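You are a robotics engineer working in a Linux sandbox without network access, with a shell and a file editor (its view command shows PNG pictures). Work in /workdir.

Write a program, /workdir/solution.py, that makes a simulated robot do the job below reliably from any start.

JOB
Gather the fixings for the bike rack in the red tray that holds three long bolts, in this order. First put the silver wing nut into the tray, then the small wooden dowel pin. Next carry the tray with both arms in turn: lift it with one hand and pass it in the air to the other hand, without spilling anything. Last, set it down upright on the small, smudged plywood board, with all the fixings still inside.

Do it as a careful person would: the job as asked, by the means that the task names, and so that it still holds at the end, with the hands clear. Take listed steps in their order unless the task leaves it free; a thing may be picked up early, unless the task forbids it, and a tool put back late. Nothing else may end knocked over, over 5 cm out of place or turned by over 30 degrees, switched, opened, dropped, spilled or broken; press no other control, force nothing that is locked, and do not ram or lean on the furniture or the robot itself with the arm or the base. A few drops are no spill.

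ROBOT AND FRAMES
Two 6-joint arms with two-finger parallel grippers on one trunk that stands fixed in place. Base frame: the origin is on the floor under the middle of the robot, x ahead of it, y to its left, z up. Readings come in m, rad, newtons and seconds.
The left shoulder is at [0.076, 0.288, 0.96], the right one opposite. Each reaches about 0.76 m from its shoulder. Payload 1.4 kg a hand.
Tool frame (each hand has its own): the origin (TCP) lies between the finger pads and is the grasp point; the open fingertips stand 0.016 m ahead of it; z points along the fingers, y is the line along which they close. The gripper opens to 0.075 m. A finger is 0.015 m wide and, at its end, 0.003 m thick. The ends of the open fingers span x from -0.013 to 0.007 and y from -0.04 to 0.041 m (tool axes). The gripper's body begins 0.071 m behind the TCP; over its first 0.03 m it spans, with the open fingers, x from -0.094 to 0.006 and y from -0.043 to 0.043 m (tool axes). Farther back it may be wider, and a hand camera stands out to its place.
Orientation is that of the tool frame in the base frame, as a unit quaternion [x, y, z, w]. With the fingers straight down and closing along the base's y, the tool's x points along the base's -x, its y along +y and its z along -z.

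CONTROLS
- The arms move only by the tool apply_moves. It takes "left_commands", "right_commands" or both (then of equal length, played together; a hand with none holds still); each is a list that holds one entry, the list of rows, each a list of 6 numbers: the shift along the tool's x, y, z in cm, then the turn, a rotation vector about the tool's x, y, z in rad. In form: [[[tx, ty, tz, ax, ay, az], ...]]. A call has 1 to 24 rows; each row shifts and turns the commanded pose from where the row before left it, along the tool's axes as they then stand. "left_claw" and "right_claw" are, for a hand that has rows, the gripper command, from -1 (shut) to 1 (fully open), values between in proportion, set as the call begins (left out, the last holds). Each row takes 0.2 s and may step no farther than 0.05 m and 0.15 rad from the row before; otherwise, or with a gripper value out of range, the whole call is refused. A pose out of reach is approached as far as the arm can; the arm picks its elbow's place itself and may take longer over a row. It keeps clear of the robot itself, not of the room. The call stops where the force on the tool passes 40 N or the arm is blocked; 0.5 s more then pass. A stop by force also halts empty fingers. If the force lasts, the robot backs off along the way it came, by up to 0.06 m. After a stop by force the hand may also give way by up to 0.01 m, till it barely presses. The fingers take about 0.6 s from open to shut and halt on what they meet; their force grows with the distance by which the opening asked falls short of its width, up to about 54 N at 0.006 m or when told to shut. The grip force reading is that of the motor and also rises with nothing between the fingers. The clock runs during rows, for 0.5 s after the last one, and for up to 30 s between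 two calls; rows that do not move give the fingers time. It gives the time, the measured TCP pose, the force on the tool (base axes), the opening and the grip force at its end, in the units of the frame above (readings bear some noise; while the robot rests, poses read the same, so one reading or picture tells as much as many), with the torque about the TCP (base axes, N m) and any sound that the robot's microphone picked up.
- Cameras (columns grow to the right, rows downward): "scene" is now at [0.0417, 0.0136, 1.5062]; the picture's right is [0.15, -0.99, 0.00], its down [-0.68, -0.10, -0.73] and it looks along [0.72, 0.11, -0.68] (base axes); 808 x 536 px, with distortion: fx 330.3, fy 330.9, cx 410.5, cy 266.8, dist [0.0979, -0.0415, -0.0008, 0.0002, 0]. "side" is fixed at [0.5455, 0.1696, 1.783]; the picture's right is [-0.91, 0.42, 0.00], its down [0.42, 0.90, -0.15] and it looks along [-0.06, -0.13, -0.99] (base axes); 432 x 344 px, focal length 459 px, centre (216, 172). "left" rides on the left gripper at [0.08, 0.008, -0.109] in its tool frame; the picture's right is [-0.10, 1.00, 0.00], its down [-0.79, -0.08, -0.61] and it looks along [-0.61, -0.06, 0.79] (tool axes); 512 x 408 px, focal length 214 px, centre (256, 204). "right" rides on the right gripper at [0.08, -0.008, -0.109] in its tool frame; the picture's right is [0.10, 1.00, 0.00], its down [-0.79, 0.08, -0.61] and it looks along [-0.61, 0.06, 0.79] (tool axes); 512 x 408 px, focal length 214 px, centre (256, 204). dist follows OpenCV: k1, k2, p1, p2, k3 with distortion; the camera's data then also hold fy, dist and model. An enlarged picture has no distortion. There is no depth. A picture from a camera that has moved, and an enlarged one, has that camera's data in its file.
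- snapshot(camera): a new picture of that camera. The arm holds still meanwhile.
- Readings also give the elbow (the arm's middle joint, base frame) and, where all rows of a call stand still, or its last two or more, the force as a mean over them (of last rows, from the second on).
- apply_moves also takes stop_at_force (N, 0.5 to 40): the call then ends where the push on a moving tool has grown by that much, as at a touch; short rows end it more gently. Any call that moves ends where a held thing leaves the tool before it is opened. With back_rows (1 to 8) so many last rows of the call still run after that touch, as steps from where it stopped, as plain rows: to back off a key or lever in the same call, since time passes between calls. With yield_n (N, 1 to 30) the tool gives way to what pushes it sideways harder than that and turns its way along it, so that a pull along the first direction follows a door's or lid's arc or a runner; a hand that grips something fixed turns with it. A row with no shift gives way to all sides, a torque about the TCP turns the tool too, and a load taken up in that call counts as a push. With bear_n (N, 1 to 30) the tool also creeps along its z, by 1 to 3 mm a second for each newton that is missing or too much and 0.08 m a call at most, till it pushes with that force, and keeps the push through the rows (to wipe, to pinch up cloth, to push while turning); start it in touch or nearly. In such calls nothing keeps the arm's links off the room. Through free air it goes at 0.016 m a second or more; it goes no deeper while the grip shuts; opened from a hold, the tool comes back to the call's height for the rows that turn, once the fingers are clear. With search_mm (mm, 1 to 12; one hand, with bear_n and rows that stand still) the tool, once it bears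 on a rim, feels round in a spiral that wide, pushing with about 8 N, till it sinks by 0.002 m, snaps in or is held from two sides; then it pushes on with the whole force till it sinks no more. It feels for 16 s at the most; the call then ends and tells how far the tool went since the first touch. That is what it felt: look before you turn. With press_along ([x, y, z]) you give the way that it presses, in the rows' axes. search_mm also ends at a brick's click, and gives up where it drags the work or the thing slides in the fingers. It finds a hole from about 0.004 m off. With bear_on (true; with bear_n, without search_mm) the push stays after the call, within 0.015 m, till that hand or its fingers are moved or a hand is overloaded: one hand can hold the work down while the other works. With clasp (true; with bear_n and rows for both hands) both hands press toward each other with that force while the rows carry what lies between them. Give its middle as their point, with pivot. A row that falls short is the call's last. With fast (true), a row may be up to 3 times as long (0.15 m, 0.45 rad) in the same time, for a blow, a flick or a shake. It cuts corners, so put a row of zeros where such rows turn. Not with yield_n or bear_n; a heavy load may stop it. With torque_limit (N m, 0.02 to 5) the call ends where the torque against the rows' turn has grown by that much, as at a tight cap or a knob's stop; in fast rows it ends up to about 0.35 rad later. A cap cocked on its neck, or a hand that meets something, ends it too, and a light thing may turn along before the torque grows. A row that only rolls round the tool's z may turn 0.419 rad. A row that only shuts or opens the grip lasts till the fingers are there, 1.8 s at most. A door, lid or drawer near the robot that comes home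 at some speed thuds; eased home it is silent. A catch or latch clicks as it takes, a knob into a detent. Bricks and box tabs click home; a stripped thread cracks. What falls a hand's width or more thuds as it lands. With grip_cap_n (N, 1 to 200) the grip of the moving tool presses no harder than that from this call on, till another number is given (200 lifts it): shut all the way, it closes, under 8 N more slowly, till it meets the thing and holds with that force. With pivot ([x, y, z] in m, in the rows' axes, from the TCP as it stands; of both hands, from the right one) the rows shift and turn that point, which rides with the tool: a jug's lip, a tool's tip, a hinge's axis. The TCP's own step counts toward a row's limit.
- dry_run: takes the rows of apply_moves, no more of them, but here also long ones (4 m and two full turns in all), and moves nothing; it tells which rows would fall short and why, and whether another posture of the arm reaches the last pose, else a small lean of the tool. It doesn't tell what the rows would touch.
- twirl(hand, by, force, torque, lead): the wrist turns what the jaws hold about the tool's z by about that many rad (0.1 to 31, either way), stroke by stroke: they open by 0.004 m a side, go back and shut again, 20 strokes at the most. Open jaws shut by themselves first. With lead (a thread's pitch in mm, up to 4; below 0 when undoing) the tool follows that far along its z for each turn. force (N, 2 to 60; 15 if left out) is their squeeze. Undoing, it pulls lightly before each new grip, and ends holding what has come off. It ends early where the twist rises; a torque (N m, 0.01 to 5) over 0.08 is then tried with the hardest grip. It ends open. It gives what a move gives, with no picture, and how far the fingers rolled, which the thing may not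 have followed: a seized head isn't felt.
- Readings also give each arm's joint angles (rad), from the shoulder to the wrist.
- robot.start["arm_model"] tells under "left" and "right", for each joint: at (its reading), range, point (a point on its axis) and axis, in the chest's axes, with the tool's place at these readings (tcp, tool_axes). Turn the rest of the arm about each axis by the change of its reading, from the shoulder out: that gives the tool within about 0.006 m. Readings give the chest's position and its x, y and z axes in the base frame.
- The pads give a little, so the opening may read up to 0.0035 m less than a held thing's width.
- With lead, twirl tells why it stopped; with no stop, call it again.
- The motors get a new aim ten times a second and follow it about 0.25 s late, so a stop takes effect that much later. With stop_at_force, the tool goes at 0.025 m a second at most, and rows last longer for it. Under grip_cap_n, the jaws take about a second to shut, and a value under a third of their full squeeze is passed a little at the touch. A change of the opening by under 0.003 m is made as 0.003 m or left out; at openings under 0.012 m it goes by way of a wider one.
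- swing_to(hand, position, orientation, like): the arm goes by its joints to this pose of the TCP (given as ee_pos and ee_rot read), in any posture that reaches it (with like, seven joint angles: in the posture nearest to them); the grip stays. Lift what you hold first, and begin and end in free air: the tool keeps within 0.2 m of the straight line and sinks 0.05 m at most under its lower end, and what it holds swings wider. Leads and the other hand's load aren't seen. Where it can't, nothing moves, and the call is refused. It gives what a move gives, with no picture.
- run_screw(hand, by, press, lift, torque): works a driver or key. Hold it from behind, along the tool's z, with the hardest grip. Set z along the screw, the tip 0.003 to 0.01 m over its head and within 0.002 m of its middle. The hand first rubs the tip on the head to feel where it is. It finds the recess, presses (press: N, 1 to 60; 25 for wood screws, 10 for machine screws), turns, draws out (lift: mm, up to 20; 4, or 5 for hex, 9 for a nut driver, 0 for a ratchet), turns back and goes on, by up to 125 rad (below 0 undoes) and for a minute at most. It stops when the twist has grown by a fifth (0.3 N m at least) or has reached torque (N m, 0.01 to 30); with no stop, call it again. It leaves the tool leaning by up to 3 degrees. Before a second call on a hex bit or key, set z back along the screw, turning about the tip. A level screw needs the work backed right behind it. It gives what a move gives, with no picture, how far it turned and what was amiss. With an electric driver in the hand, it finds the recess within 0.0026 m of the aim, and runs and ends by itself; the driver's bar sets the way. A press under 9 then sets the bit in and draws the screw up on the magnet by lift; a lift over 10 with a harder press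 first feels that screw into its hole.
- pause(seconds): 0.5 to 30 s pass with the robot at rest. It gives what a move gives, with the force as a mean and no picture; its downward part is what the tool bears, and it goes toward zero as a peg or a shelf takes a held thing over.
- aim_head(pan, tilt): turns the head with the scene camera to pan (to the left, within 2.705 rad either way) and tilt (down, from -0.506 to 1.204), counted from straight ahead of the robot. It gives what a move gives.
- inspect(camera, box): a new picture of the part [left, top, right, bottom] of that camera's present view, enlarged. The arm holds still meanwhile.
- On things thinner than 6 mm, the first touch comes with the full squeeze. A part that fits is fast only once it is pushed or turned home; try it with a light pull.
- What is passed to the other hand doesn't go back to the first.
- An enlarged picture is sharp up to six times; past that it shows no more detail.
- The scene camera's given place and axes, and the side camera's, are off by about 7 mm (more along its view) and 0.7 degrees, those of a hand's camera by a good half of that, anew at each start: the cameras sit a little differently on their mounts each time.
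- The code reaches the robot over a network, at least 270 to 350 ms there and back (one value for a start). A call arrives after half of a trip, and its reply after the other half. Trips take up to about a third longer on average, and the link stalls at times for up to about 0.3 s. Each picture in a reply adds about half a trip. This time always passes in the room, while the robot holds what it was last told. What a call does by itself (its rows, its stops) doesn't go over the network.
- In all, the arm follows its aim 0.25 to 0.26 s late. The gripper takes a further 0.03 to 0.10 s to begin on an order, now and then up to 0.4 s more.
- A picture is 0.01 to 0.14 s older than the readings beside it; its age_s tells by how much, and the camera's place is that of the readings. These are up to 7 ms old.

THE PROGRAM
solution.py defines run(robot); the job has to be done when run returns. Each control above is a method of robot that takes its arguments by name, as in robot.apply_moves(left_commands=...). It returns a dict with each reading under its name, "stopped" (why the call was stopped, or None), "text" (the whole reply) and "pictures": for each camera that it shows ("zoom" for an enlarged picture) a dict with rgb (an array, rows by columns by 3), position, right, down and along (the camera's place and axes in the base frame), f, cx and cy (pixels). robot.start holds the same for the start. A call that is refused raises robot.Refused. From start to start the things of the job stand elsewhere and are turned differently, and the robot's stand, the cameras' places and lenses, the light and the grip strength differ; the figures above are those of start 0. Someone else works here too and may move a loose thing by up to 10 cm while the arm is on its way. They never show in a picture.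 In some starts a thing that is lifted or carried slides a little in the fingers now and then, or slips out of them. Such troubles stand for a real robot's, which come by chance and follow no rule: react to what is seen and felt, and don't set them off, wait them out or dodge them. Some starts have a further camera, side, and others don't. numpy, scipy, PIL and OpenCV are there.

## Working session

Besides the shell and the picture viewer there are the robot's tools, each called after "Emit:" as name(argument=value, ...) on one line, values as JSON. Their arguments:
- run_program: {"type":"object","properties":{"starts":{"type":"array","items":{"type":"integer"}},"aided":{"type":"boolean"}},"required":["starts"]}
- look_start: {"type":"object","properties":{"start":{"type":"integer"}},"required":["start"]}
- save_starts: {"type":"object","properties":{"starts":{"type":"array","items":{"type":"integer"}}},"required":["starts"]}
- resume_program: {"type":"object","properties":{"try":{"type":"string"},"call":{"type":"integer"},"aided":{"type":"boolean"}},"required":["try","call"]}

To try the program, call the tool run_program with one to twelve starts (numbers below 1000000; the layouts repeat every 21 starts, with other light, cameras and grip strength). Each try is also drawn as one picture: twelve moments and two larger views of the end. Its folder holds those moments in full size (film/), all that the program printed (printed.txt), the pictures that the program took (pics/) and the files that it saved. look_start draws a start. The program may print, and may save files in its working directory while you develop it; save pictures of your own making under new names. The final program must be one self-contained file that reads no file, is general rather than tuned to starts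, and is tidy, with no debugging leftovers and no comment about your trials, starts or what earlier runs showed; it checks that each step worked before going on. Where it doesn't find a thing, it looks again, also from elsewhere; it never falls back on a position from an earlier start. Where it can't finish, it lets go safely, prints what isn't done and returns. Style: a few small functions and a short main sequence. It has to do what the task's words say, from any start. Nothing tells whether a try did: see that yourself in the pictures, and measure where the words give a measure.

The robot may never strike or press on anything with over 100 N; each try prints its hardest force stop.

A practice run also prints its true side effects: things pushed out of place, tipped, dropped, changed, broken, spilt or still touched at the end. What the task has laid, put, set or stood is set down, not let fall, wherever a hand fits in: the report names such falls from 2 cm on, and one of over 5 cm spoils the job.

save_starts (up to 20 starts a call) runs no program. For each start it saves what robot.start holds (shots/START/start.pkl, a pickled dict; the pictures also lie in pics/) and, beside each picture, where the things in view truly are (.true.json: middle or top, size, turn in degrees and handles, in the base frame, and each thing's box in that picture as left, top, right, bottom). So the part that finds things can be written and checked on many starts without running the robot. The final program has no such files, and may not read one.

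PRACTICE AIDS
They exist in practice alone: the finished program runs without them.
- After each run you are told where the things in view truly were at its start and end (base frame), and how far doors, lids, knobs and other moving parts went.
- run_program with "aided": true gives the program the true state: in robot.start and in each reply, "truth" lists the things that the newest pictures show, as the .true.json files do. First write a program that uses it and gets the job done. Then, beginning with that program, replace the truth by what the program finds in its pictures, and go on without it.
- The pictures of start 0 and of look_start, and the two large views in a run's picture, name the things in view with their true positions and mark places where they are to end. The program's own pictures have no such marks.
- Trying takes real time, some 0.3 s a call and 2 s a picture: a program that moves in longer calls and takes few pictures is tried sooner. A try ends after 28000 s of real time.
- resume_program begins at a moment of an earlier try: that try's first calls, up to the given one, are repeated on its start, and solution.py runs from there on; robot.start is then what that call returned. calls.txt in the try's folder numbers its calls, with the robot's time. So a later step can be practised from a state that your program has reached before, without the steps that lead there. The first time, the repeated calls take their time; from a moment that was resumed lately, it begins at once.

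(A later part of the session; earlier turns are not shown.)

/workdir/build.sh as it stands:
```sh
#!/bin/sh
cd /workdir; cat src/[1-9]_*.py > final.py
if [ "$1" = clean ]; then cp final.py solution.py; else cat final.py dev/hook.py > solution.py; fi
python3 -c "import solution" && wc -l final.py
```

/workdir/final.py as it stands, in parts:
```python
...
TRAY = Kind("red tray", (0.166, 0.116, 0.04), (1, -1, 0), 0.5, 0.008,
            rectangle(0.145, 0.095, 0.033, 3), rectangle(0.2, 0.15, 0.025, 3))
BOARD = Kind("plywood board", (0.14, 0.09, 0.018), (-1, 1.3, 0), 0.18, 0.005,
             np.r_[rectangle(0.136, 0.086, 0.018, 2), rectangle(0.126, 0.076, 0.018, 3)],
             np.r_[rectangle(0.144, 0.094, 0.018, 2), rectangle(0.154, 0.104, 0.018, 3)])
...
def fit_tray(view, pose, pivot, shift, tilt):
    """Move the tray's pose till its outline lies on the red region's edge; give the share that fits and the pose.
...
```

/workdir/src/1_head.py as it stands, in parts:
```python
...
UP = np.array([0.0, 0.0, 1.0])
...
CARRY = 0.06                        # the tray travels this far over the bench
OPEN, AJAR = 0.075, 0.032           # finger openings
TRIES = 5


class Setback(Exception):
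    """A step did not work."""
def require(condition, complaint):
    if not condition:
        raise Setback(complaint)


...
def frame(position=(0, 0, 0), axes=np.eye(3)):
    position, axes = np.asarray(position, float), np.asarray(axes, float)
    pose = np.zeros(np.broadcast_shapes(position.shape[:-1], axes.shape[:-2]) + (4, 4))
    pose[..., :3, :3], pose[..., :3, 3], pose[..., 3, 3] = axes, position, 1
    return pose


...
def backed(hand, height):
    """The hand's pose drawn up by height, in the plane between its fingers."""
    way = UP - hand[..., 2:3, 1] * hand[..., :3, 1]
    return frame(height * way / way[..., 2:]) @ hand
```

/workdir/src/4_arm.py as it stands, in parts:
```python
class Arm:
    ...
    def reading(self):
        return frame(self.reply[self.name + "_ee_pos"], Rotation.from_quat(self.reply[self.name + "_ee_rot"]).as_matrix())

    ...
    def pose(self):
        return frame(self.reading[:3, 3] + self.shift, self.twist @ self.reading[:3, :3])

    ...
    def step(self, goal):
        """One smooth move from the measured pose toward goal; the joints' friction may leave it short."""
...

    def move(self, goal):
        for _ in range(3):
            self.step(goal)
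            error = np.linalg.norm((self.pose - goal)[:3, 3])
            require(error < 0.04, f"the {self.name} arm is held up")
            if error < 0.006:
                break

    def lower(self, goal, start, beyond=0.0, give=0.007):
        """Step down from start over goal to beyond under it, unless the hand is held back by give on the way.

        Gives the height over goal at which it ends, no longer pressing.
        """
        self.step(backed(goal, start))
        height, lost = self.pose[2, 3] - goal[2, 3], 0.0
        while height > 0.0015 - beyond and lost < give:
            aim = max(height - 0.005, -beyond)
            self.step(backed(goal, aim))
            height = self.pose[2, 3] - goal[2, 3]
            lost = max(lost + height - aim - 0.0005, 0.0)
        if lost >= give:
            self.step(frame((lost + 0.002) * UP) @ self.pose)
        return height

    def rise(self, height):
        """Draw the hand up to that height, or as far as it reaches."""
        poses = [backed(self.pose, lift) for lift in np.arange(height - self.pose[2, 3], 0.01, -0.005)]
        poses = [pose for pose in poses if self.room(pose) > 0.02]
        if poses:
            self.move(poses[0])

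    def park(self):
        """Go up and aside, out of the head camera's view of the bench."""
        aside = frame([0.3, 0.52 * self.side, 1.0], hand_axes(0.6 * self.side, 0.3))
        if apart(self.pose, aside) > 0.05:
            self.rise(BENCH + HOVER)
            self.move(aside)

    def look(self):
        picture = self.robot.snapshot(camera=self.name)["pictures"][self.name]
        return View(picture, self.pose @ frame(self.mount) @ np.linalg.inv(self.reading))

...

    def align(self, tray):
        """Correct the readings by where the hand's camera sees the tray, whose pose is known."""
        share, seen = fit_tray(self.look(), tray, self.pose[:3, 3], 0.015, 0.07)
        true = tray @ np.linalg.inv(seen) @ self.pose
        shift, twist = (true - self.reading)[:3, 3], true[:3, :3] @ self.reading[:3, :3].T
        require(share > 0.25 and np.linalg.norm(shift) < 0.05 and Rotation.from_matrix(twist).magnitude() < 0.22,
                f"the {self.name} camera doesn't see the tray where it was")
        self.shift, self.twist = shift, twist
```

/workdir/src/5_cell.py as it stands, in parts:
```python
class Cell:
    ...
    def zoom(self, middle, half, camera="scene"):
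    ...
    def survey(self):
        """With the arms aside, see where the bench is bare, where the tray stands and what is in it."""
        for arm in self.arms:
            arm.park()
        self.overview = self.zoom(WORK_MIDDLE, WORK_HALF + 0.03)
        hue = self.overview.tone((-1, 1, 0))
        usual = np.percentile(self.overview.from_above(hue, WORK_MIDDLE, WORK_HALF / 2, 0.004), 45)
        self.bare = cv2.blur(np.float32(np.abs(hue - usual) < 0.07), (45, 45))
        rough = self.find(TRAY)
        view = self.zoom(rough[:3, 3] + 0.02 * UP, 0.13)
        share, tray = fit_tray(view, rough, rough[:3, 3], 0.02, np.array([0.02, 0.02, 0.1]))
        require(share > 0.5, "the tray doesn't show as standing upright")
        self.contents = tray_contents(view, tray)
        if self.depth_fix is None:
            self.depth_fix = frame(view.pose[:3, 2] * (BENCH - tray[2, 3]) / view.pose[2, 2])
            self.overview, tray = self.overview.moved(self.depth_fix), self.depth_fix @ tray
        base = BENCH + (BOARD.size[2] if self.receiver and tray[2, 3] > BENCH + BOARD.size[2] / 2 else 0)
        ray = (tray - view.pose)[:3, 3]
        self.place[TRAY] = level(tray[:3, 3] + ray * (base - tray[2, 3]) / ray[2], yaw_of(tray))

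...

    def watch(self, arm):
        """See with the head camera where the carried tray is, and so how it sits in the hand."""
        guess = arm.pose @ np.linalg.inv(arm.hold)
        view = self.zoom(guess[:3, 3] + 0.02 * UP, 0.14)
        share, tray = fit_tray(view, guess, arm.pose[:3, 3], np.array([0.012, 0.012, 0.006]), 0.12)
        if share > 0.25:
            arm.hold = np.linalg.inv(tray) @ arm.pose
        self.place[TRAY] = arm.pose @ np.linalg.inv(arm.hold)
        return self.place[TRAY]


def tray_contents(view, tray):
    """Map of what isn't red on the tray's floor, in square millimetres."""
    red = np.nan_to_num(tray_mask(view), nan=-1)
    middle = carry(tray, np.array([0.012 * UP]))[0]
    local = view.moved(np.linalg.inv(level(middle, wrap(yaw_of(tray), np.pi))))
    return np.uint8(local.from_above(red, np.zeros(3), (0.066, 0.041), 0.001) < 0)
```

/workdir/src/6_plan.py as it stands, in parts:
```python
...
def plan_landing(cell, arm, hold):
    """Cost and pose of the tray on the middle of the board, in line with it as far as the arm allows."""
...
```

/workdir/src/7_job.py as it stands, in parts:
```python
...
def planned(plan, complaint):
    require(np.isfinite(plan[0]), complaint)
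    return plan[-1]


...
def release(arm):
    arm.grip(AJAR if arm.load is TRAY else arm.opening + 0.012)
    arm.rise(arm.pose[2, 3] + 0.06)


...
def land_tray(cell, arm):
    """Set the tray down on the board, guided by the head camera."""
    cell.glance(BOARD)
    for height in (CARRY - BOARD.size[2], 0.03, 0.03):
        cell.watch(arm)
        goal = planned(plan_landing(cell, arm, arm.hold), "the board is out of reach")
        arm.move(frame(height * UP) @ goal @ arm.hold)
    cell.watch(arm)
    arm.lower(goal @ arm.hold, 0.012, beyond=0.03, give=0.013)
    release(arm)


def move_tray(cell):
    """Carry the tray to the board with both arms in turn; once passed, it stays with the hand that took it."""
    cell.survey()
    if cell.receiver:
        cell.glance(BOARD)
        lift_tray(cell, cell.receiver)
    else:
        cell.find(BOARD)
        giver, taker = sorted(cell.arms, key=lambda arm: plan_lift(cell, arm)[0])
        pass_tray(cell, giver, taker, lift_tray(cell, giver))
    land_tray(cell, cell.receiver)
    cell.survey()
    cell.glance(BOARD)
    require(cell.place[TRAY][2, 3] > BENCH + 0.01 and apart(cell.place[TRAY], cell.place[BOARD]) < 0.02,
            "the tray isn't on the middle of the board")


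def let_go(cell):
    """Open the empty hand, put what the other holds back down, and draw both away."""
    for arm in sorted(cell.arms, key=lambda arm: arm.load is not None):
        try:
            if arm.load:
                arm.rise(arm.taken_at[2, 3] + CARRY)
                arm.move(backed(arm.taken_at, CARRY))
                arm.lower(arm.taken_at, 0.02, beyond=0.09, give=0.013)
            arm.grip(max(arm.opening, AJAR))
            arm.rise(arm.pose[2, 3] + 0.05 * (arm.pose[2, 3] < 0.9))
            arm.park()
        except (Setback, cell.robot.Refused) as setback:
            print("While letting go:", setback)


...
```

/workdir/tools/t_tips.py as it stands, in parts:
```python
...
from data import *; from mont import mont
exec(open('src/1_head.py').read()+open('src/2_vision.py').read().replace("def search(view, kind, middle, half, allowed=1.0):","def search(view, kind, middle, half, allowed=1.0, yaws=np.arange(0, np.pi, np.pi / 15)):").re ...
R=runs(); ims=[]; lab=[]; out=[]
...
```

```bash
cd /workdir; sed -n 225,372p runs/013_start26/trace.txt | grep -v "TRUTH wing\|TRUTH dowel" | cut -c1-150
```

```text
  FIT #16 share 0.81 at [560.0, 0.3, 823.0] yaw -0.5 tilt [-0.9, 2.4] moved [-0.0, -0.4, 0.8] [-2.7, -0.7, -0.3]
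  126 GRIP right 0.032 -> 0.0319 0.1
   TEXT dry_run None every row is in reach
      TRUTH bolt tray [0.549, -0.001, 0.844] 179.0 3
  129 t192 r [0.559, -0.064, 0.949] y-0 l35 r7 err [-2.5, -2.3, 3.4] [-0.3, -0.2, 0.2] room 0.33 op 0.0319 F [1.1, 1.4, 0.2]
  FIT #17 share 0.79 at [559.1, -0.3, 824.5] yaw -0.5 tilt [-1.0, 2.3] moved [-0.9, -0.6, 1.5] [0.1, -0.1, -0.0]
  FIT #18 share 0.53 at [549.5, -12.0, 816.0] yaw 0.2 tilt [2.9, 5.7] moved [-9.6, -11.7, -8.5] [-3.5, 3.9, 0.8]
  ALIGN right [-0.4, 3.6, 5.1] [3.5, -3.9, -0.8]
  132 t195 r [0.559, -0.059, 0.914] y-0 l35 r7 err [1.7, 1.3, 3.1] [0.7, -0.5, -0.3] room 0.28 op 0.0319 F [3.7, 1.5, 1.0]
  FIT #19 share 0.60 at [554.6, -0.3, 825.0] yaw -1.4 tilt [-1.9, 3.4] moved [-4.5, 0.0, 0.5] [-1.1, -1.0, -0.9]
  ALIGN right [6.6, 1.9, 3.4] [4.6, -2.9, 0.1]
  134 t197 r [0.559, -0.056, 0.891] y-0 l35 r7 err [-0.6, 1.2, -2.3] [-0.2, 0.4, 0.2] room 0.38 op 0.0319 F [2.0, 0.4, 1.9]
  135 t198 r [0.559, -0.055, 0.884] y-0 l35 r7 err [-0.1, 0.2, -0.9] [-0.2, -0.0, 0.3] room 0.40 op 0.0319 F [2.0, 1.3, 1.8]
  136 t199 r [0.559, -0.055, 0.878] y-0 l35 r7 err [0.1, -0.1, 2.2] [0.2, -0.0, 0.0] room 0.41 op 0.0319 F [2.2, 0.4, 1.6]
  137 t200 r [0.559, -0.054, 0.875] y-0 l35 r7 err [0.3, -0.4, 2.5] [0.1, -0.3, -0.3] room 0.42 op 0.0319 F [0.4, -0.3, 1.2]
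  138 t201 r [0.559, -0.054, 0.873] y-0 l35 r7 err [0.8, -0.4, -0.2] [0.0, -0.2, -0.3] room 0.42 op 0.0319 F [5.6, 3.0, 1.4]
  139 t202 r [0.559, -0.053, 0.868] y-0 l35 r7 err [0.9, -0.6, 0.3] [0.1, -0.4, -0.0] room 0.43 op 0.0319 F [2.9, 1.1, 2.3]
  140 t203 r [0.559, -0.053, 0.863] y-0 l35 r7 err [-0.4, -0.9, -1.5] [-0.3, 0.2, 0.1] room 0.44 op 0.0319 F [-2.0, -2.0, 0.3]
      TRUTH bolt tray [0.549, -0.002, 0.844] 179.0 3
  141 t204 r [0.559, -0.052, 0.859] y-0 l35 r7 err [-0.8, -1.0, -0.8] [-0.3, 0.5, 0.0] room 0.44 op 0.0319 F [0.2, -1.0, 1.5]
  LOWER right ends at -0.8
      TRUTH bolt tray [0.548, -0.002, 0.844] 179.0 3
  142 GRIP right 0.0 -> 0.0025 50.2
      TRUTH bolt tray [0.547, -0.002, 0.843] 179.0 2
   TEXT apply_moves None left hand out of reach, approached as far as the arm can: row 1 (row 1: the arm can't take that pose from this posture; short
  143 GRIP left 0.032 -> 0.0325 0.1
  144 t209 l [0.56, 0.064, 0.916] y-0 l35 r-9 err [5.1, -9.2, -2.8] [0.7, 1.5, -0.0] room 0.45 op 0.0325 F [-0.2, -0.7, -2.7]
      TRUTH bolt tray [0.547, -0.002, 0.842] 179.0 2
  145 t210 l [0.56, 0.064, 0.916] y-0 l35 r-9 err [4.5, -1.9, 12.3] [-0.7, -0.8, 0.3] room 0.45 op 0.0325 F [7.5, -3.6, 2.5]
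  146 t211 l [0.56, 0.064, 0.916] y-0 l35 r-9 err [-1.9, 1.2, -3.5] [0.3, 0.4, -0.1] room 0.45 op 0.0325 F [5.8, -2.9, 0.6]
      TRUTH bolt tray [0.545, -0.003, 0.837] 179.0 2
      TRUTH bolt tray [0.544, -0.003, 0.836] 179.0 2
  148 t218 l [0.3, 0.52, 1.0] y34 l17 r0 err [4.3, 3.5, -2.5] [-0.4, -0.8, -0.2] room 0.44 op 0.0325 F [-1.2, -2.0, -1.9]
  149 t219 l [0.3, 0.52, 1.0] y34 l17 r0 err [0.2, 0.9, 0.1] [0.0, -0.3, -0.0] room 0.44 op 0.0325 F [3.1, 2.7, 1.3]
  SEARCH  plywood board 0.96 [592.7, -111.2, 762.0] yaw 130
  FIT #20 share 0.75 at [554.9, -2.2, 815.2] yaw -0.7 tilt [0.5, 1.9] moved [-4.2, -1.9, -9.3] [0.4, 1.4, -0.2]
      TRUTH bolt tray [0.572, -0.108, 0.824] 131.0 2
  151 t226 r [0.554, -0.148, 0.863] y-49 l36 r8 err [-11.8, 3.0, -21.6] [0.1, 4.0, 1.5] room 0.45 op 0.0025 F [0.3, 1.5, -0.1]
      TRUTH bolt tray [0.581, -0.114, 0.843] 130.0 2
  152 t227 r [0.554, -0.148, 0.863] y-49 l36 r8 err [-3.6, -2.1, -4.7] [-0.3, 0.7, -0.3] room 0.45 op 0.0025 F [5.7, 3.8, -0.5]
      TRUTH bolt tray [0.583, -0.115, 0.845] 130.0 2
  153 t228 r [0.554, -0.148, 0.863] y-49 l36 r8 err [-1.9, -2.6, -2.8] [-0.4, 0.4, -0.2] room 0.45 op 0.0025 F [3.5, 1.3, -1.1]
  FIT #21 share 0.45 at [599.0, -109.3, 816.2] yaw -46.4 tilt [-1.0, -6.9] moved [8.4, 5.0, -2.5] [7.3, -1.6, 3.4]
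      TRUTH bolt tray [0.583, -0.113, 0.853] 126.0 7
  155 t230 r [0.545, -0.144, 0.859] y-52 l40 r2 err [5.5, 1.6, 12.9] [1.2, -1.7, 0.0] room 0.32 op 0.0025 F [-10.1, -7.8, -3.4]
      TRUTH bolt tray [0.58, -0.114, 0.84] 126.0 8
  156 t231 r [0.545, -0.144, 0.859] y-52 l40 r2 err [2.0, 0.7, 2.3] [0.3, -0.4, -0.4] room 0.32 op 0.0025 F [-0.6, 0.0, -2.1]
  FIT #22 share 0.44 at [606.6, -110.9, 792.6] yaw -49.9 tilt [2.6, -5.9] moved [11.4, -0.3, -20.1] [5.6, 3.0, 0.2]
      TRUTH bolt tray [0.561, -0.109, 0.84] 127.0 14
  158 t234 r [0.53, -0.137, 0.879] y-52 l46 r1 err [-1.3, 0.4, -13.7] [-0.1, 1.3, 0.1] room 0.34 op 0.0025 F [-2.9, -4.3, -4.1]
      TRUTH bolt tray [0.562, -0.109, 0.853] 126.0 14
  159 t235 r [0.53, -0.137, 0.879] y-52 l46 r1 err [-0.7, 0.3, -1.2] [-0.2, -0.0, 0.0] room 0.34 op 0.0025 F [7.8, 6.0, -3.6]
  FIT #23 share 0.27 at [604.7, -113.2, 780.9] yaw -55.3 tilt [6.8, 5.3] moved [12.6, -2.1, -27.9] [-5.4, 6.6, -5.6]
      TRUTH bolt tray [0.537, -0.116, 0.867] 131.0 14
  161 t237 r [0.509, -0.152, 0.877] y-47 l47 r10 err [-1.1, -0.0, 2.8] [-1.2, -0.3, -0.3] room 0.75 op 0.0025 F [4.1, 3.7, -2.0]
      TRUTH bolt tray [0.539, -0.116, 0.864] 131.0 13
  162 t238 r [0.509, -0.152, 0.874] y-47 l47 r10 err [-0.7, -0.8, 1.3] [-0.1, 0.2, 0.0] room 0.75 op 0.0025 F [1.8, 2.5, -1.2]
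      TRUTH bolt tray [0.54, -0.115, 0.863] 131.0 13
  163 t239 r [0.509, -0.152, 0.871] y-47 l47 r10 err [0.4, 0.2, 3.0] [0.3, -0.5, 0.1] room 0.75 op 0.0025 F [-2.7, -0.2, -1.2]
      TRUTH bolt tray [0.54, -0.115, 0.862] 131.0 13
  164 t240 r [0.51, -0.151, 0.869] y-47 l47 r10 err [-0.3, 1.0, 4.3] [0.4, -0.3, 0.2] room 0.75 op 0.0025 F [-6.5, -5.2, -1.3]
      TRUTH bolt tray [0.539, -0.116, 0.855] 131.0 13
  165 t241 r [0.51, -0.151, 0.868] y-47 l47 r10 err [-1.3, -1.1, -0.6] [0.0, 0.3, 0.1] room 0.75 op 0.0025 F [-1.1, 0.8, -2.1]
      TRUTH bolt tray [0.54, -0.116, 0.848] 131.0 13
  166 t242 r [0.51, -0.151, 0.862] y-47 l47 r10 err [-0.5, -0.1, -1.8] [-0.1, 0.7, 0.2] room 0.75 op 0.0025 F [-3.8, -2.6, -0.5]
      TRUTH bolt tray [0.546, -0.113, 0.85] 131.0 13
  167 t243 r [0.511, -0.15, 0.856] y-47 l47 r10 err [3.5, 2.6, 4.7] [0.6, -0.7, 0.2] room 0.75 op 0.0025 F [1.5, 0.7, -1.5]
      TRUTH bolt tray [0.543, -0.116, 0.841] 131.0 13
  168 t244 r [0.511, -0.15, 0.855] y-47 l47 r10 err [0.5, -0.2, -2.1] [-0.1, 0.2, -0.5] room 0.75 op 0.0025 F [-4.8, -2.1, -2.1]
      TRUTH bolt tray [0.545, -0.115, 0.84] 131.0 13
  169 t246 r [0.512, -0.149, 0.848] y-47 l47 r10 err [1.8, -1.0, 2.5] [0.1, -0.4, -0.2] room 0.75 op 0.0025 F [1.3, 1.7, 0.0]
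      TRUTH bolt tray [0.543, -0.115, 0.834] 131.0 13
  170 t247 r [0.512, -0.149, 0.846] y-47 l47 r10 err [-0.1, 0.1, -0.1] [-0.1, -0.2, 0.1] room 0.75 op 0.0025 F [0.2, -0.2, -0.3]
      TRUTH bolt tray [0.544, -0.115, 0.829] 131.0 13
  171 t248 r [0.513, -0.148, 0.841] y-47 l47 r10 err [-0.5, -0.6, -0.4] [0.0, -0.3, 0.0] room 0.75 op 0.0025 F [0.4, 0.1, -0.7]
      TRUTH bolt tray [0.541, -0.116, 0.818] 131.0 13
  172 t249 r [0.514, -0.147, 0.835] y-47 l47 r10 err [-2.8, -2.7, -4.6] [-0.6, 0.9, -0.1] room 0.75 op 0.0025 F [-4.0, -4.0, -1.3]
  LOWER right ends at -34.0
      TRUTH bolt tray [0.535, -0.12, 0.8] 132.0 0
   TEXT apply_moves None right hand out of reach, approached as far as the arm can: row 1 (row 1: the arm can't take that pose from this posture; shor
  173 GRIP right 0.032 -> 0.0325 0.1
  174 t252 r [0.501, -0.156, 0.886] y-46 l46 r7 err [12.3, 6.5, 6.9] [0.3, -0.4, -0.1] room 0.75 op 0.0325 F [1.3, 0.8, -2.0]
  175 t253 r [0.501, -0.156, 0.886] y-46 l46 r7 err [3.2, 1.2, 5.5] [0.2, -0.4, 0.0] room 0.75 op 0.0325 F [4.5, 4.2, 0.2]
  176 t254 r [0.501, -0.156, 0.886] y-46 l46 r7 err [-0.7, -0.0, 0.5] [-0.0, 0.0, 0.1] room 0.75 op 0.0325 F [5.7, 4.6, -0.3]
  177 t259 r [0.3, -0.52, 1.0] y-34 l17 r0 err [-1.4, 0.4, -2.8] [0.3, 0.2, -0.7] room 0.46 op 0.0325 F [0.8, 1.1, -1.7]
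  SEARCH  red tray 1.00 [561.2, -125.8, 762.0] yaw 134
  FIT #24 share 0.94 at [553.7, -121.1, 771.2] yaw 131.7 tilt [-0.5, 1.5] moved [-7.4, 4.7, 9.2] [-1.4, -0.5, -1.8]
  SEARCH  plywood board 0.52 [761.1, 390.8, 762.0] yaw 90
!! SETBACK the tray isn't on the middle of the board
  180 GRIP left 0.0325 -> 0.0325 0.1
  181 GRIP right 0.0325 -> 0.0325 0.1
  SEARCH  red tray 1.00 [561.2, -125.8, 762.0] yaw 134
```

View /workdir/runs/013_start26/film.png

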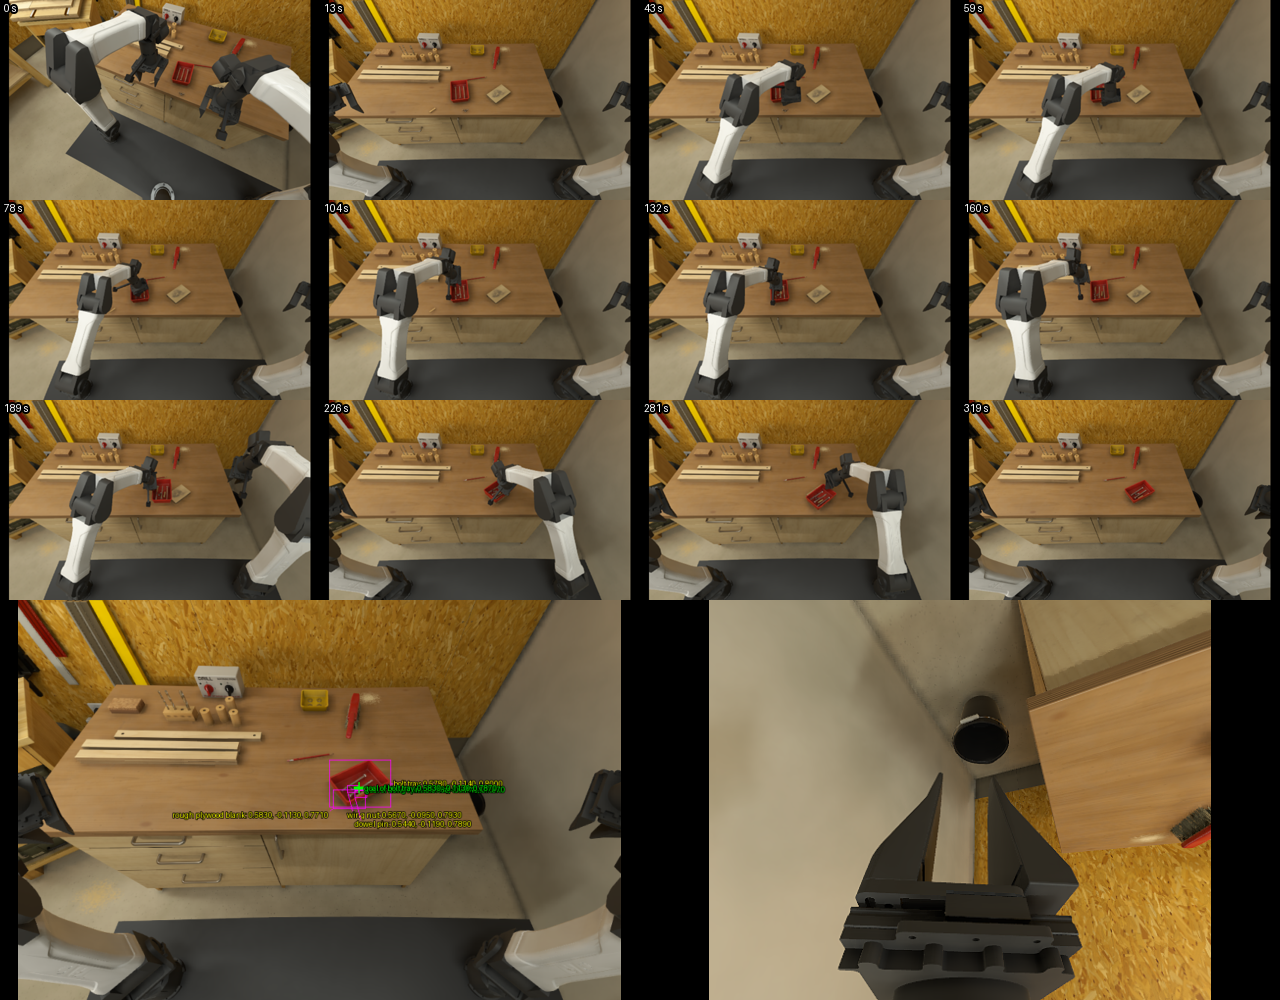

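```bash
cd /workdir; cat > tools/sub.py <<'EOF'
def sub(path, old, new):
    path='/workdir/'+path
    s=open(path).read(); assert s.count(old)==1, (path, old, s.count(old)); open(path,'w').write(s.replace(old,new))
def between(path, a, b, new):
    path='/workdir/'+path
    s=open(path).read(); assert s.count(a)==1,(path,a,s.count(a)); i=s.index(a); j=s.index(b,i) if b else len(s); open(path,'w').write(s[:i]+new+s[j:])
EOF
cd tools; python3 - <<'EOF'
from sub import *
sub('src/1_head.py','TRIES = 5\n','TOUCH = 6.0                         # upward force that is more than the joints\' friction explains\nTRIES = 5\n')
between('src/4_arm.py','    def move(self, goal):','    def rise(','''    def move(self, goal):
        for _ in range(3):
            self.step(goal)
            error = np.linalg.norm((self.pose - goal)[:3, 3])
            require(error < 0.065, f"the {self.name} arm is held up")
            if error < 0.006:
                break

    def lower(self, goal, start, beyond=0.0):
        """Step down from start over goal till a touch, or to beyond under goal; gives the height over goal then."""
        aim = start
        for _ in range(40):
            self.step(backed(goal, aim))
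            height = self.pose[2, 3] - goal[2, 3]
            if self.reply[self.name + "_ft_force"][2] > TOUCH:
                self.step(frame(0.008 * UP) @ self.pose)
                return height
            if height < 0.002 - beyond:
                return height
            aim = max(height - 0.006, -beyond)
        raise Setback(f"the {self.name} hand doesn't get down")

''')
between('src/4_arm.py','    def align(self, tray):',None,'''    def correct(self, true):
        """Take this as the hand's true pose."""
        shift, twist = (true - self.reading)[:3, 3], true[:3, :3] @ self.reading[:3, :3].T
        require(np.linalg.norm(shift) < 0.05 and Rotation.from_matrix(twist).magnitude() < 0.22,
                "the tray isn't where it was")
        self.shift, self.twist = shift, twist

    def see_tray(self, guess, shift, tilt):
        """The hand's pose in the frame of the tray, as the hand's camera shows it."""
        share, seen = fit_tray(self.look(), guess, self.pose[:3, 3], shift, tilt)
        require(share > 0.25, f"the {self.name} camera doesn't show the tray where it was")
        return np.linalg.inv(seen) @ self.pose

    def align(self, tray):
        """Correct the readings by how the hand's camera sees the tray, whose pose is known."""
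        self.correct(tray @ self.see_tray(tray, 0.015, 0.07))
''')
between('src/5_cell.py','    def watch(self, arm):','def tray_contents','''    def watch(self, arm):
        """See how the carried tray sits in the hand and, if the head camera has a clear view of it, where it is."""
        arm.hold = arm.see_tray(arm.pose @ np.linalg.inv(arm.hold), 0.005, 0.1)
        guess = arm.pose @ np.linalg.inv(arm.hold)
        view = self.zoom(guess[:3, 3] + 0.02 * UP, 0.14)
        share, tray = fit_tray(view, guess, arm.pose[:3, 3], np.array([0.006, 0.006, 0.0003]), 0.02)
        if share > 0.6:
            arm.correct(tray @ arm.hold)
        self.place[TRAY] = arm.pose @ np.linalg.inv(arm.hold)
        return self.place[TRAY]


''')
between('src/7_job.py','    for height in (CARRY - BOARD','def move_tray','''    for height in (CARRY - BOARD.size[2], 0.03, 0.03):
        cell.watch(arm)
        goal = planned(plan_landing(cell, arm, arm.hold), "the board is out of reach")
        arm.move(frame(height * UP) @ goal @ arm.hold)
    require(arm.lower(goal @ arm.hold, 0.012, beyond=0.06) > -0.05, "the tray doesn't come to rest")
    release(arm)


''')
sub('src/7_job.py','beyond=0.09, give=0.013','beyond=0.09')
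sub('src/7_job.py','''            arm.park()
        except''','''            arm.park()
            arm.correct(arm.reading)
        except''')
EOF
cd ..; ./build.sh
```

```text
861 final.py
```

Emit:
run_program(starts=[23,24,26,32,33,34,35,36,37,38,39,40], aided=true)

```text
start 23: the program ran to its end; ended at 270 s after 197 calls; force stops 0; side effects: none; picture: runs/014_start23/film.png
truly, at the start (base frame, m): wing nut middle [0.567, 0.032, 0.772], turned 12.0 degrees; bolt tray middle [0.674, 0.163, 0.782], turned -97.0 degrees; dowel pin middle [0.55, 0.241, 0.767], turned 32.0 degrees; rough plywood blank middle [0.543, -0.076, 0.771], turned -3.0 degrees; long bolt middle [0.646, 0.164, 0.773], turned -97.0 degrees; long bolt middle [0.674, 0.165, 0.773], turned 83.0 degrees; long bolt middle [0.702, 0.157, 0.773], turned -97.0 degrees
truly, at the end (base frame, m): wing nut middle [0.562, -0.046, 0.796], turned -81.0 degrees; bolt tray middle [0.545, -0.08, 0.8], turned -163.0 degrees; dowel pin middle [0.544, -0.079, 0.794], turned -88.0 degrees; rough plywood blank middle [0.543, -0.076, 0.771], turned -3.0 degrees
truly, parts that move: bench cupboard door turns from 0 (shut) to 105 (open) degrees: 0 at the start, 0 to 0 on the way, 0 at the end; top bench drawer slides from 0 (shut) to 400 (open) mm: 0 at the start, 0 to 0 on the way, 0 at the end
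Done.

start 24: the program ran to its end; ended at 465 s after 389 calls; force stops 0; side effects: none; picture: runs/014_start24/film.png
truly, at the start (base frame, m): wing nut middle [0.545, -0.044, 0.772], turned -48.0 degrees; bolt tray middle [0.629, 0.117, 0.782], turned -95.0 degrees; dowel pin middle [0.459, -0.017, 0.767], turned -15.0 degrees; rough plywood blank middle [0.509, -0.27, 0.771], turned -71.0 degrees; long bolt middle [0.601, 0.117, 0.773], turned -95.0 degrees; long bolt middle [0.629, 0.119, 0.773], turned 85.0 degrees
truly, at the end (base frame, m): wing nut middle [0.47, -0.251, 0.794], turned 40.0 degrees; bolt tray middle [0.5, -0.261, 0.8], turned -70.0 degrees; dowel pin middle [0.499, -0.284, 0.794], turned 9.0 degrees; rough plywood blank middle [0.509, -0.27, 0.771], turned -71.0 degrees; long bolt middle [0.465, -0.28, 0.791], turned -68.0 degrees; long bolt middle [0.504, -0.255, 0.79], turned 113.0 degrees; long bolt middle [0.524, -0.259, 0.791], turned -73.0 degrees
truly, parts that move: bench cupboard door turns from 0 (shut) to 105 (open) degrees: 0 at the start, 0 to 0 on the way, 0 at the end; top bench drawer slides from 0 (shut) to 400 (open) mm: 0 at the start, 0 to 0 on the way, 0 at the end
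Setback: the tray isn't on the middle of the board
Setback: the tray isn't on the middle of the board
Setback: the tray isn't on the middle of the board
Setback: the tray isn't on the middle of the board
Setback: the tray isn't on the middle of the board
Not done: tray passed over and set on the board

start 26: the program ran to its end; ended at 239 s after 170 calls; force stops 0; side effects: none; picture: runs/014_start26/film.png
truly, at the start (base frame, m): wing nut middle [0.456, 0.103, 0.772], turned 95.0 degrees; bolt tray middle [0.597, 0.149, 0.782], turned -172.0 degrees; dowel pin middle [0.461, 0.305, 0.767], turned 133.0 degrees; rough plywood blank middle [0.583, -0.113, 0.771], turned -50.0 degrees; long bolt middle [0.591, 0.176, 0.773], turned -172.0 degrees; long bolt middle [0.599, 0.149, 0.773], turned 8.0 degrees; long bolt middle [0.599, 0.121, 0.773], turned -172.0 degrees
truly, at the end (base frame, m): wing nut middle [0.583, -0.072, 0.793], turned 27.0 degrees; bolt tray middle [0.585, -0.114, 0.8], turned 129.0 degrees; dowel pin middle [0.564, -0.112, 0.789], turned 132.0 degrees; rough plywood blank middle [0.583, -0.113, 0.771], turned -50.0 degrees
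truly, parts that move: bench cupboard door turns from 0 (shut) to 105 (open) degrees: 0 at the start, 0 to 0 on the way, 0 at the end; top bench drawer slides from 0 (shut) to 400 (open) mm: 0 at the start, 0 to 0 on the way, 0 at the end
Done.

start 32: the program ran to its end; ended at 233 s after 172 calls; force stops 0; side effects: none; picture: runs/014_start32/film.png
truly, at the start (base frame, m): wing nut middle [0.543, 0.11, 0.772], turned 65.0 degrees; bolt tray middle [0.525, 0.307, 0.782], turned -127.0 degrees; dowel pin middle [0.505, 0.082, 0.767], turned 81.0 degrees; rough plywood blank middle [0.492, -0.063, 0.771], turned 27.0 degrees; long bolt middle [0.501, 0.322, 0.773], turned -127.0 degrees; long bolt middle [0.527, 0.309, 0.773], turned 53.0 degrees; long bolt middle [0.546, 0.288, 0.773], turned -127.0 degrees
truly, at the end (base frame, m): wing nut middle [0.469, -0.05, 0.793], turned -34.0 degrees; bolt tray middle [0.5, -0.064, 0.8], turned -154.0 degrees; dowel pin middle [0.488, -0.083, 0.789], turned 23.0 degrees; rough plywood blank middle [0.492, -0.063, 0.771], turned 27.0 degrees; plywood strip middle [0.681, 0.546, 0.784], turned -90.0 degrees; plywood strip middle [0.681, 0.547, 0.769], turned -90.0 degrees
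truly, parts that move: bench cupboard door turns from 0 (shut) to 105 (open) degrees: 0 at the start, 0 to 0 on the way, 0 at the end; top bench drawer slides from 0 (shut) to 400 (open) mm: 0 at the start, 0 to 0 on the way, 0 at the end
Done.

start 33: the program ran to its end; ended at 319 s after 242 calls; force stops 0; side effects: none; picture: runs/014_start33/film.png
truly, at the start (base frame, m): wing nut middle [0.543, -0.012, 0.772], turned 8.0 degrees; bolt tray middle [0.605, 0.214, 0.782], turned 95.0 degrees; dowel pin middle [0.465, 0.225, 0.767], turned -31.0 degrees; rough plywood blank middle [0.5, -0.274, 0.771], turned -143.0 degrees; long bolt middle [0.577, 0.214, 0.773], turned 96.0 degrees; long bolt middle [0.605, 0.212, 0.773], turned -84.0 degrees; long bolt middle [0.633, 0.219, 0.773], turned 96.0 degrees
truly, at the end (base frame, m): wing nut middle [0.492, -0.286, 0.793], turned 16.0 degrees; bolt tray middle [0.502, -0.273, 0.8], turned 37.0 degrees; dowel pin middle [0.515, -0.25, 0.794], turned -56.0 degrees; rough plywood blank middle [0.5, -0.274, 0.771], turned -143.0 degrees; long bolt middle [0.517, -0.292, 0.791], turned 33.0 degrees; long bolt middle [0.481, -0.239, 0.791], turned 35.0 degrees; long bolt middle [0.485, -0.249, 0.79], turned -147.0 degrees
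truly, parts that move: bench cupboard door turns from 0 (shut) to 105 (open) degrees: 0 at the start, 0 to 0 on the way, 0 at the end; top bench drawer slides from 0 (shut) to 400 (open) mm: 0 at the start, 0 to 0 on the way, 0 at the end
Setback: the left hand missed the wing nut
Done.

start 34: the program ran to its end; ended at 252 s after 196 calls; force stops 0; side effects: none; picture: runs/014_start34/film.png
truly, at the start (base frame, m): wing nut middle [0.407, 0.059, 0.772], turned 4.0 degrees; bolt tray middle [0.528, 0.351, 0.782], turned -75.0 degrees; dowel pin middle [0.426, 0.214, 0.767], turned 146.0 degrees; rough plywood blank middle [0.43, -0.123, 0.771], turned 78.0 degrees; long bolt middle [0.502, 0.341, 0.773], turned -75.0 degrees; long bolt middle [0.527, 0.353, 0.773], turned 105.0 degrees; long bolt middle [0.556, 0.356, 0.773], turned -75.0 degrees
truly, at the end (base frame, m): wing nut middle [0.456, -0.103, 0.793], turned -104.0 degrees; bolt tray middle [0.434, -0.12, 0.8], turned -102.0 degrees; dowel pin middle [0.434, -0.082, 0.798], turned 161.0 degrees; rough plywood blank middle [0.43, -0.123, 0.771], turned 78.0 degrees; plywood strip middle [0.665, 0.675, 0.784], turned -90.0 degrees; plywood strip middle [0.665, 0.676, 0.769], turned -90.0 degrees
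truly, parts that move: top bench drawer slides from 0 (shut) to 400 (open) mm: 0 at the start, 0 to 0 on the way, 0 at the end; bench cupboard door turns from 0 (shut) to 105 (open) degrees: 0 at the start, 0 to 0 on the way, 0 at the end
Done.

start 35: the program ran to its end; ended at 285 s after 208 calls; force stops 0; side effects: none; picture: runs/014_start35/film.png
truly, at the start (base frame, m): wing nut middle [0.575, -0.058, 0.772], turned -55.0 degrees; bolt tray middle [0.528, 0.114, 0.782], turned 0.0 degrees; dowel pin middle [0.471, 0.2, 0.767], turned 159.0 degrees; rough plywood blank middle [0.636, -0.23, 0.771], turned -86.0 degrees; long bolt middle [0.53, 0.142, 0.773], turned 0.0 degrees; long bolt middle [0.526, 0.114, 0.773], turned -180.0 degrees; long bolt middle [0.53, 0.086, 0.773], turned 0.0 degrees
truly, at the end (base frame, m): wing nut middle [0.653, -0.217, 0.793], turned -72.0 degrees; bolt tray middle [0.635, -0.226, 0.8], turned -77.0 degrees; dowel pin middle [0.628, -0.202, 0.794], turned 156.0 degrees; rough plywood blank middle [0.636, -0.23, 0.771], turned -86.0 degrees; long bolt middle [0.605, -0.239, 0.791], turned -76.0 degrees
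truly, parts that move: bench cupboard door turns from 0 (shut) to 105 (open) degrees: 0 at the start, 0 to 0 on the way, 0 at the end; top bench drawer slides from 0 (shut) to 400 (open) mm: 0 at the start, 0 to 0 on the way, 0 at the end
Setback: the dowel pin is no longer where it was
Done.

start 36: the program ran to its end; ended at 245 s after 172 calls; force stops 0; side effects: none; picture: runs/014_start36/film.png
truly, at the start (base frame, m): wing nut middle [0.465, 0.072, 0.772], turned 63.0 degrees; bolt tray middle [0.58, 0.164, 0.782], turned -104.0 degrees; dowel pin middle [0.449, 0.222, 0.767], turned 73.0 degrees; rough plywood blank middle [0.533, -0.188, 0.771], turned -107.0 degrees; long bolt middle [0.552, 0.168, 0.773], turned -104.0 degrees; long bolt middle [0.581, 0.166, 0.773], turned 76.0 degrees; long bolt middle [0.607, 0.155, 0.773], turned -104.0 degrees
truly, at the end (base frame, m): wing nut middle [0.526, -0.156, 0.795], turned 150.0 degrees; bolt tray middle [0.537, -0.188, 0.8], turned -107.0 degrees; dowel pin middle [0.533, -0.212, 0.789], turned 64.0 degrees; rough plywood blank middle [0.533, -0.188, 0.771], turned -107.0 degrees
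truly, parts that move: bench cupboard door turns from 0 (shut) to 105 (open) degrees: 0 at the start, 0 to 0 on the way, 0 at the end; top bench drawer slides from 0 (shut) to 400 (open) mm: 0 at the start, 0 to 0 on the way, 0 at the end
Done.

start 37: the program ran to its end; ended at 273 s after 195 calls; force stops 0; side effects: none; picture: runs/014_start37/film.png
truly, at the start (base frame, m): wing nut middle [0.588, 0.138, 0.772], turned -124.0 degrees; bolt tray middle [0.579, 0.284, 0.782], turned -64.0 degrees; dowel pin middle [0.467, 0.234, 0.767], turned -83.0 degrees; rough plywood blank middle [0.586, -0.107, 0.771], turned 56.0 degrees; long bolt middle [0.555, 0.27, 0.773], turned -64.0 degrees; long bolt middle [0.578, 0.286, 0.773], turned 116.0 degrees; long bolt middle [0.605, 0.294, 0.773], turned -64.0 degrees
truly, at the end (base frame, m): wing nut middle [0.61, -0.108, 0.793], turned -125.0 degrees; bolt tray middle [0.585, -0.111, 0.8], turned -126.0 degrees; dowel pin middle [0.6, -0.076, 0.798], turned -38.0 degrees; rough plywood blank middle [0.586, -0.107, 0.771], turned 56.0 degrees
truly, parts that move: top bench drawer slides from 0 (shut) to 400 (open) mm: 0 at the start, 0 to 0 on the way, 0 at the end; bench cupboard door turns from 0 (shut) to 105 (open) degrees: 0 at the start, 0 to 0 on the way, 0 at the end
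Setback: the dowel pin is no longer where it was
Done.

start 38: the program ran to its end; ended at 348 s after 277 calls; force stops 0; side effects: none; picture: runs/014_start38/film.png
truly, at the start (base frame, m): wing nut middle [0.517, 0.092, 0.772], turned -70.0 degrees; bolt tray middle [0.664, 0.182, 0.782], turned -96.0 degrees; dowel pin middle [0.511, 0.21, 0.767], turned 1.0 degrees; rough plywood blank middle [0.658, -0.207, 0.771], turned 43.0 degrees; long bolt middle [0.636, 0.182, 0.773], turned -96.0 degrees; long bolt middle [0.664, 0.184, 0.773], turned 84.0 degrees
truly, at the end (base frame, m): wing nut middle [0.67, -0.171, 0.795], turned -32.0 degrees; bolt tray middle [0.668, -0.207, 0.8], turned -136.0 degrees; dowel pin middle [0.663, -0.216, 0.793], turned -75.0 degrees; rough plywood blank middle [0.658, -0.207, 0.771], turned 43.0 degrees
truly, parts that move: bench cupboard door turns from 0 (shut) to 105 (open) degrees: 0 at the start, 0 to 0 on the way, 0 at the end; top bench drawer slides from 0 (shut) to 400 (open) mm: 0 at the start, 0 to 0 on the way, 0 at the end
Setback: the tray isn't on the middle of the board
Setback: the tray isn't on the middle of the board
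Done.

start 39: the program ran to its end; ended at 270 s after 201 calls; force stops 0; side effects: dowel on the floor; picture: runs/014_start39/film.png
truly, at the start (base frame, m): wing nut middle [0.485, -0.04, 0.772], turned -93.0 degrees; bolt tray middle [0.591, 0.16, 0.782], turned 121.0 degrees; dowel pin middle [0.439, 0.017, 0.767], turned -110.0 degrees; rough plywood blank middle [0.54, -0.323, 0.771], turned -30.0 degrees; long bolt middle [0.566, 0.148, 0.773], turned 121.0 degrees; long bolt middle [0.592, 0.158, 0.773], turned -59.0 degrees; long bolt middle [0.614, 0.176, 0.773], turned 121.0 degrees
truly, at the end (base frame, m): wing nut middle [0.595, 0.186, 0.776], turned -57.0 degrees; bolt tray middle [0.591, 0.16, 0.782], turned 121.0 degrees; dowel pin middle [0.327, -0.062, 0.005], turned 41.0 degrees; rough plywood blank middle [0.54, -0.323, 0.771], turned -30.0 degrees
truly, parts that move: bench cupboard door turns from 0 (shut) to 105 (open) degrees: 0 at the start, 0 to 0 on the way, 0 at the end
Setback: the dowel pin is no longer where it was
Setback: the dowel pin is out of reach
Setback: the dowel pin is out of reach
Setback: the dowel pin is out of reach
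Setback: the dowel pin is out of reach
Not done: dowel pin in the tray; tray passed over and set on the board

start 40: the program ran to its end; ended at 270 s after 201 calls; force stops 0; side effects: none; picture: runs/014_start40/film.png
truly, at the start (base frame, m): wing nut middle [0.497, 0.273, 0.772], turned 99.0 degrees; bolt tray middle [0.592, 0.115, 0.782], turned -168.0 degrees; dowel pin middle [0.514, 0.364, 0.767], turned -14.0 degrees; rough plywood blank middle [0.648, -0.106, 0.771], turned -19.0 degrees; long bolt middle [0.594, 0.115, 0.773], turned 12.0 degrees; long bolt middle [0.595, 0.087, 0.773], turned -168.0 degrees; long bolt middle [0.584, 0.142, 0.773], turned -168.0 degrees
truly, at the end (base frame, m): wing nut middle [0.638, -0.078, 0.793], turned 127.0 degrees; bolt tray middle [0.647, -0.103, 0.8], turned 160.0 degrees; dowel pin middle [0.624, -0.101, 0.789], turned -19.0 degrees; rough plywood blank middle [0.648, -0.106, 0.771], turned -19.0 degrees
truly, parts that move: top bench drawer slides from 0 (shut) to 400 (open) mm: 0 at the start, 0 to 0 on the way, 0 at the end; bench cupboard door turns from 0 (shut) to 105 (open) degrees: 0 at the start, 0 to 0 on the way, 0 at the end
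Done.
```

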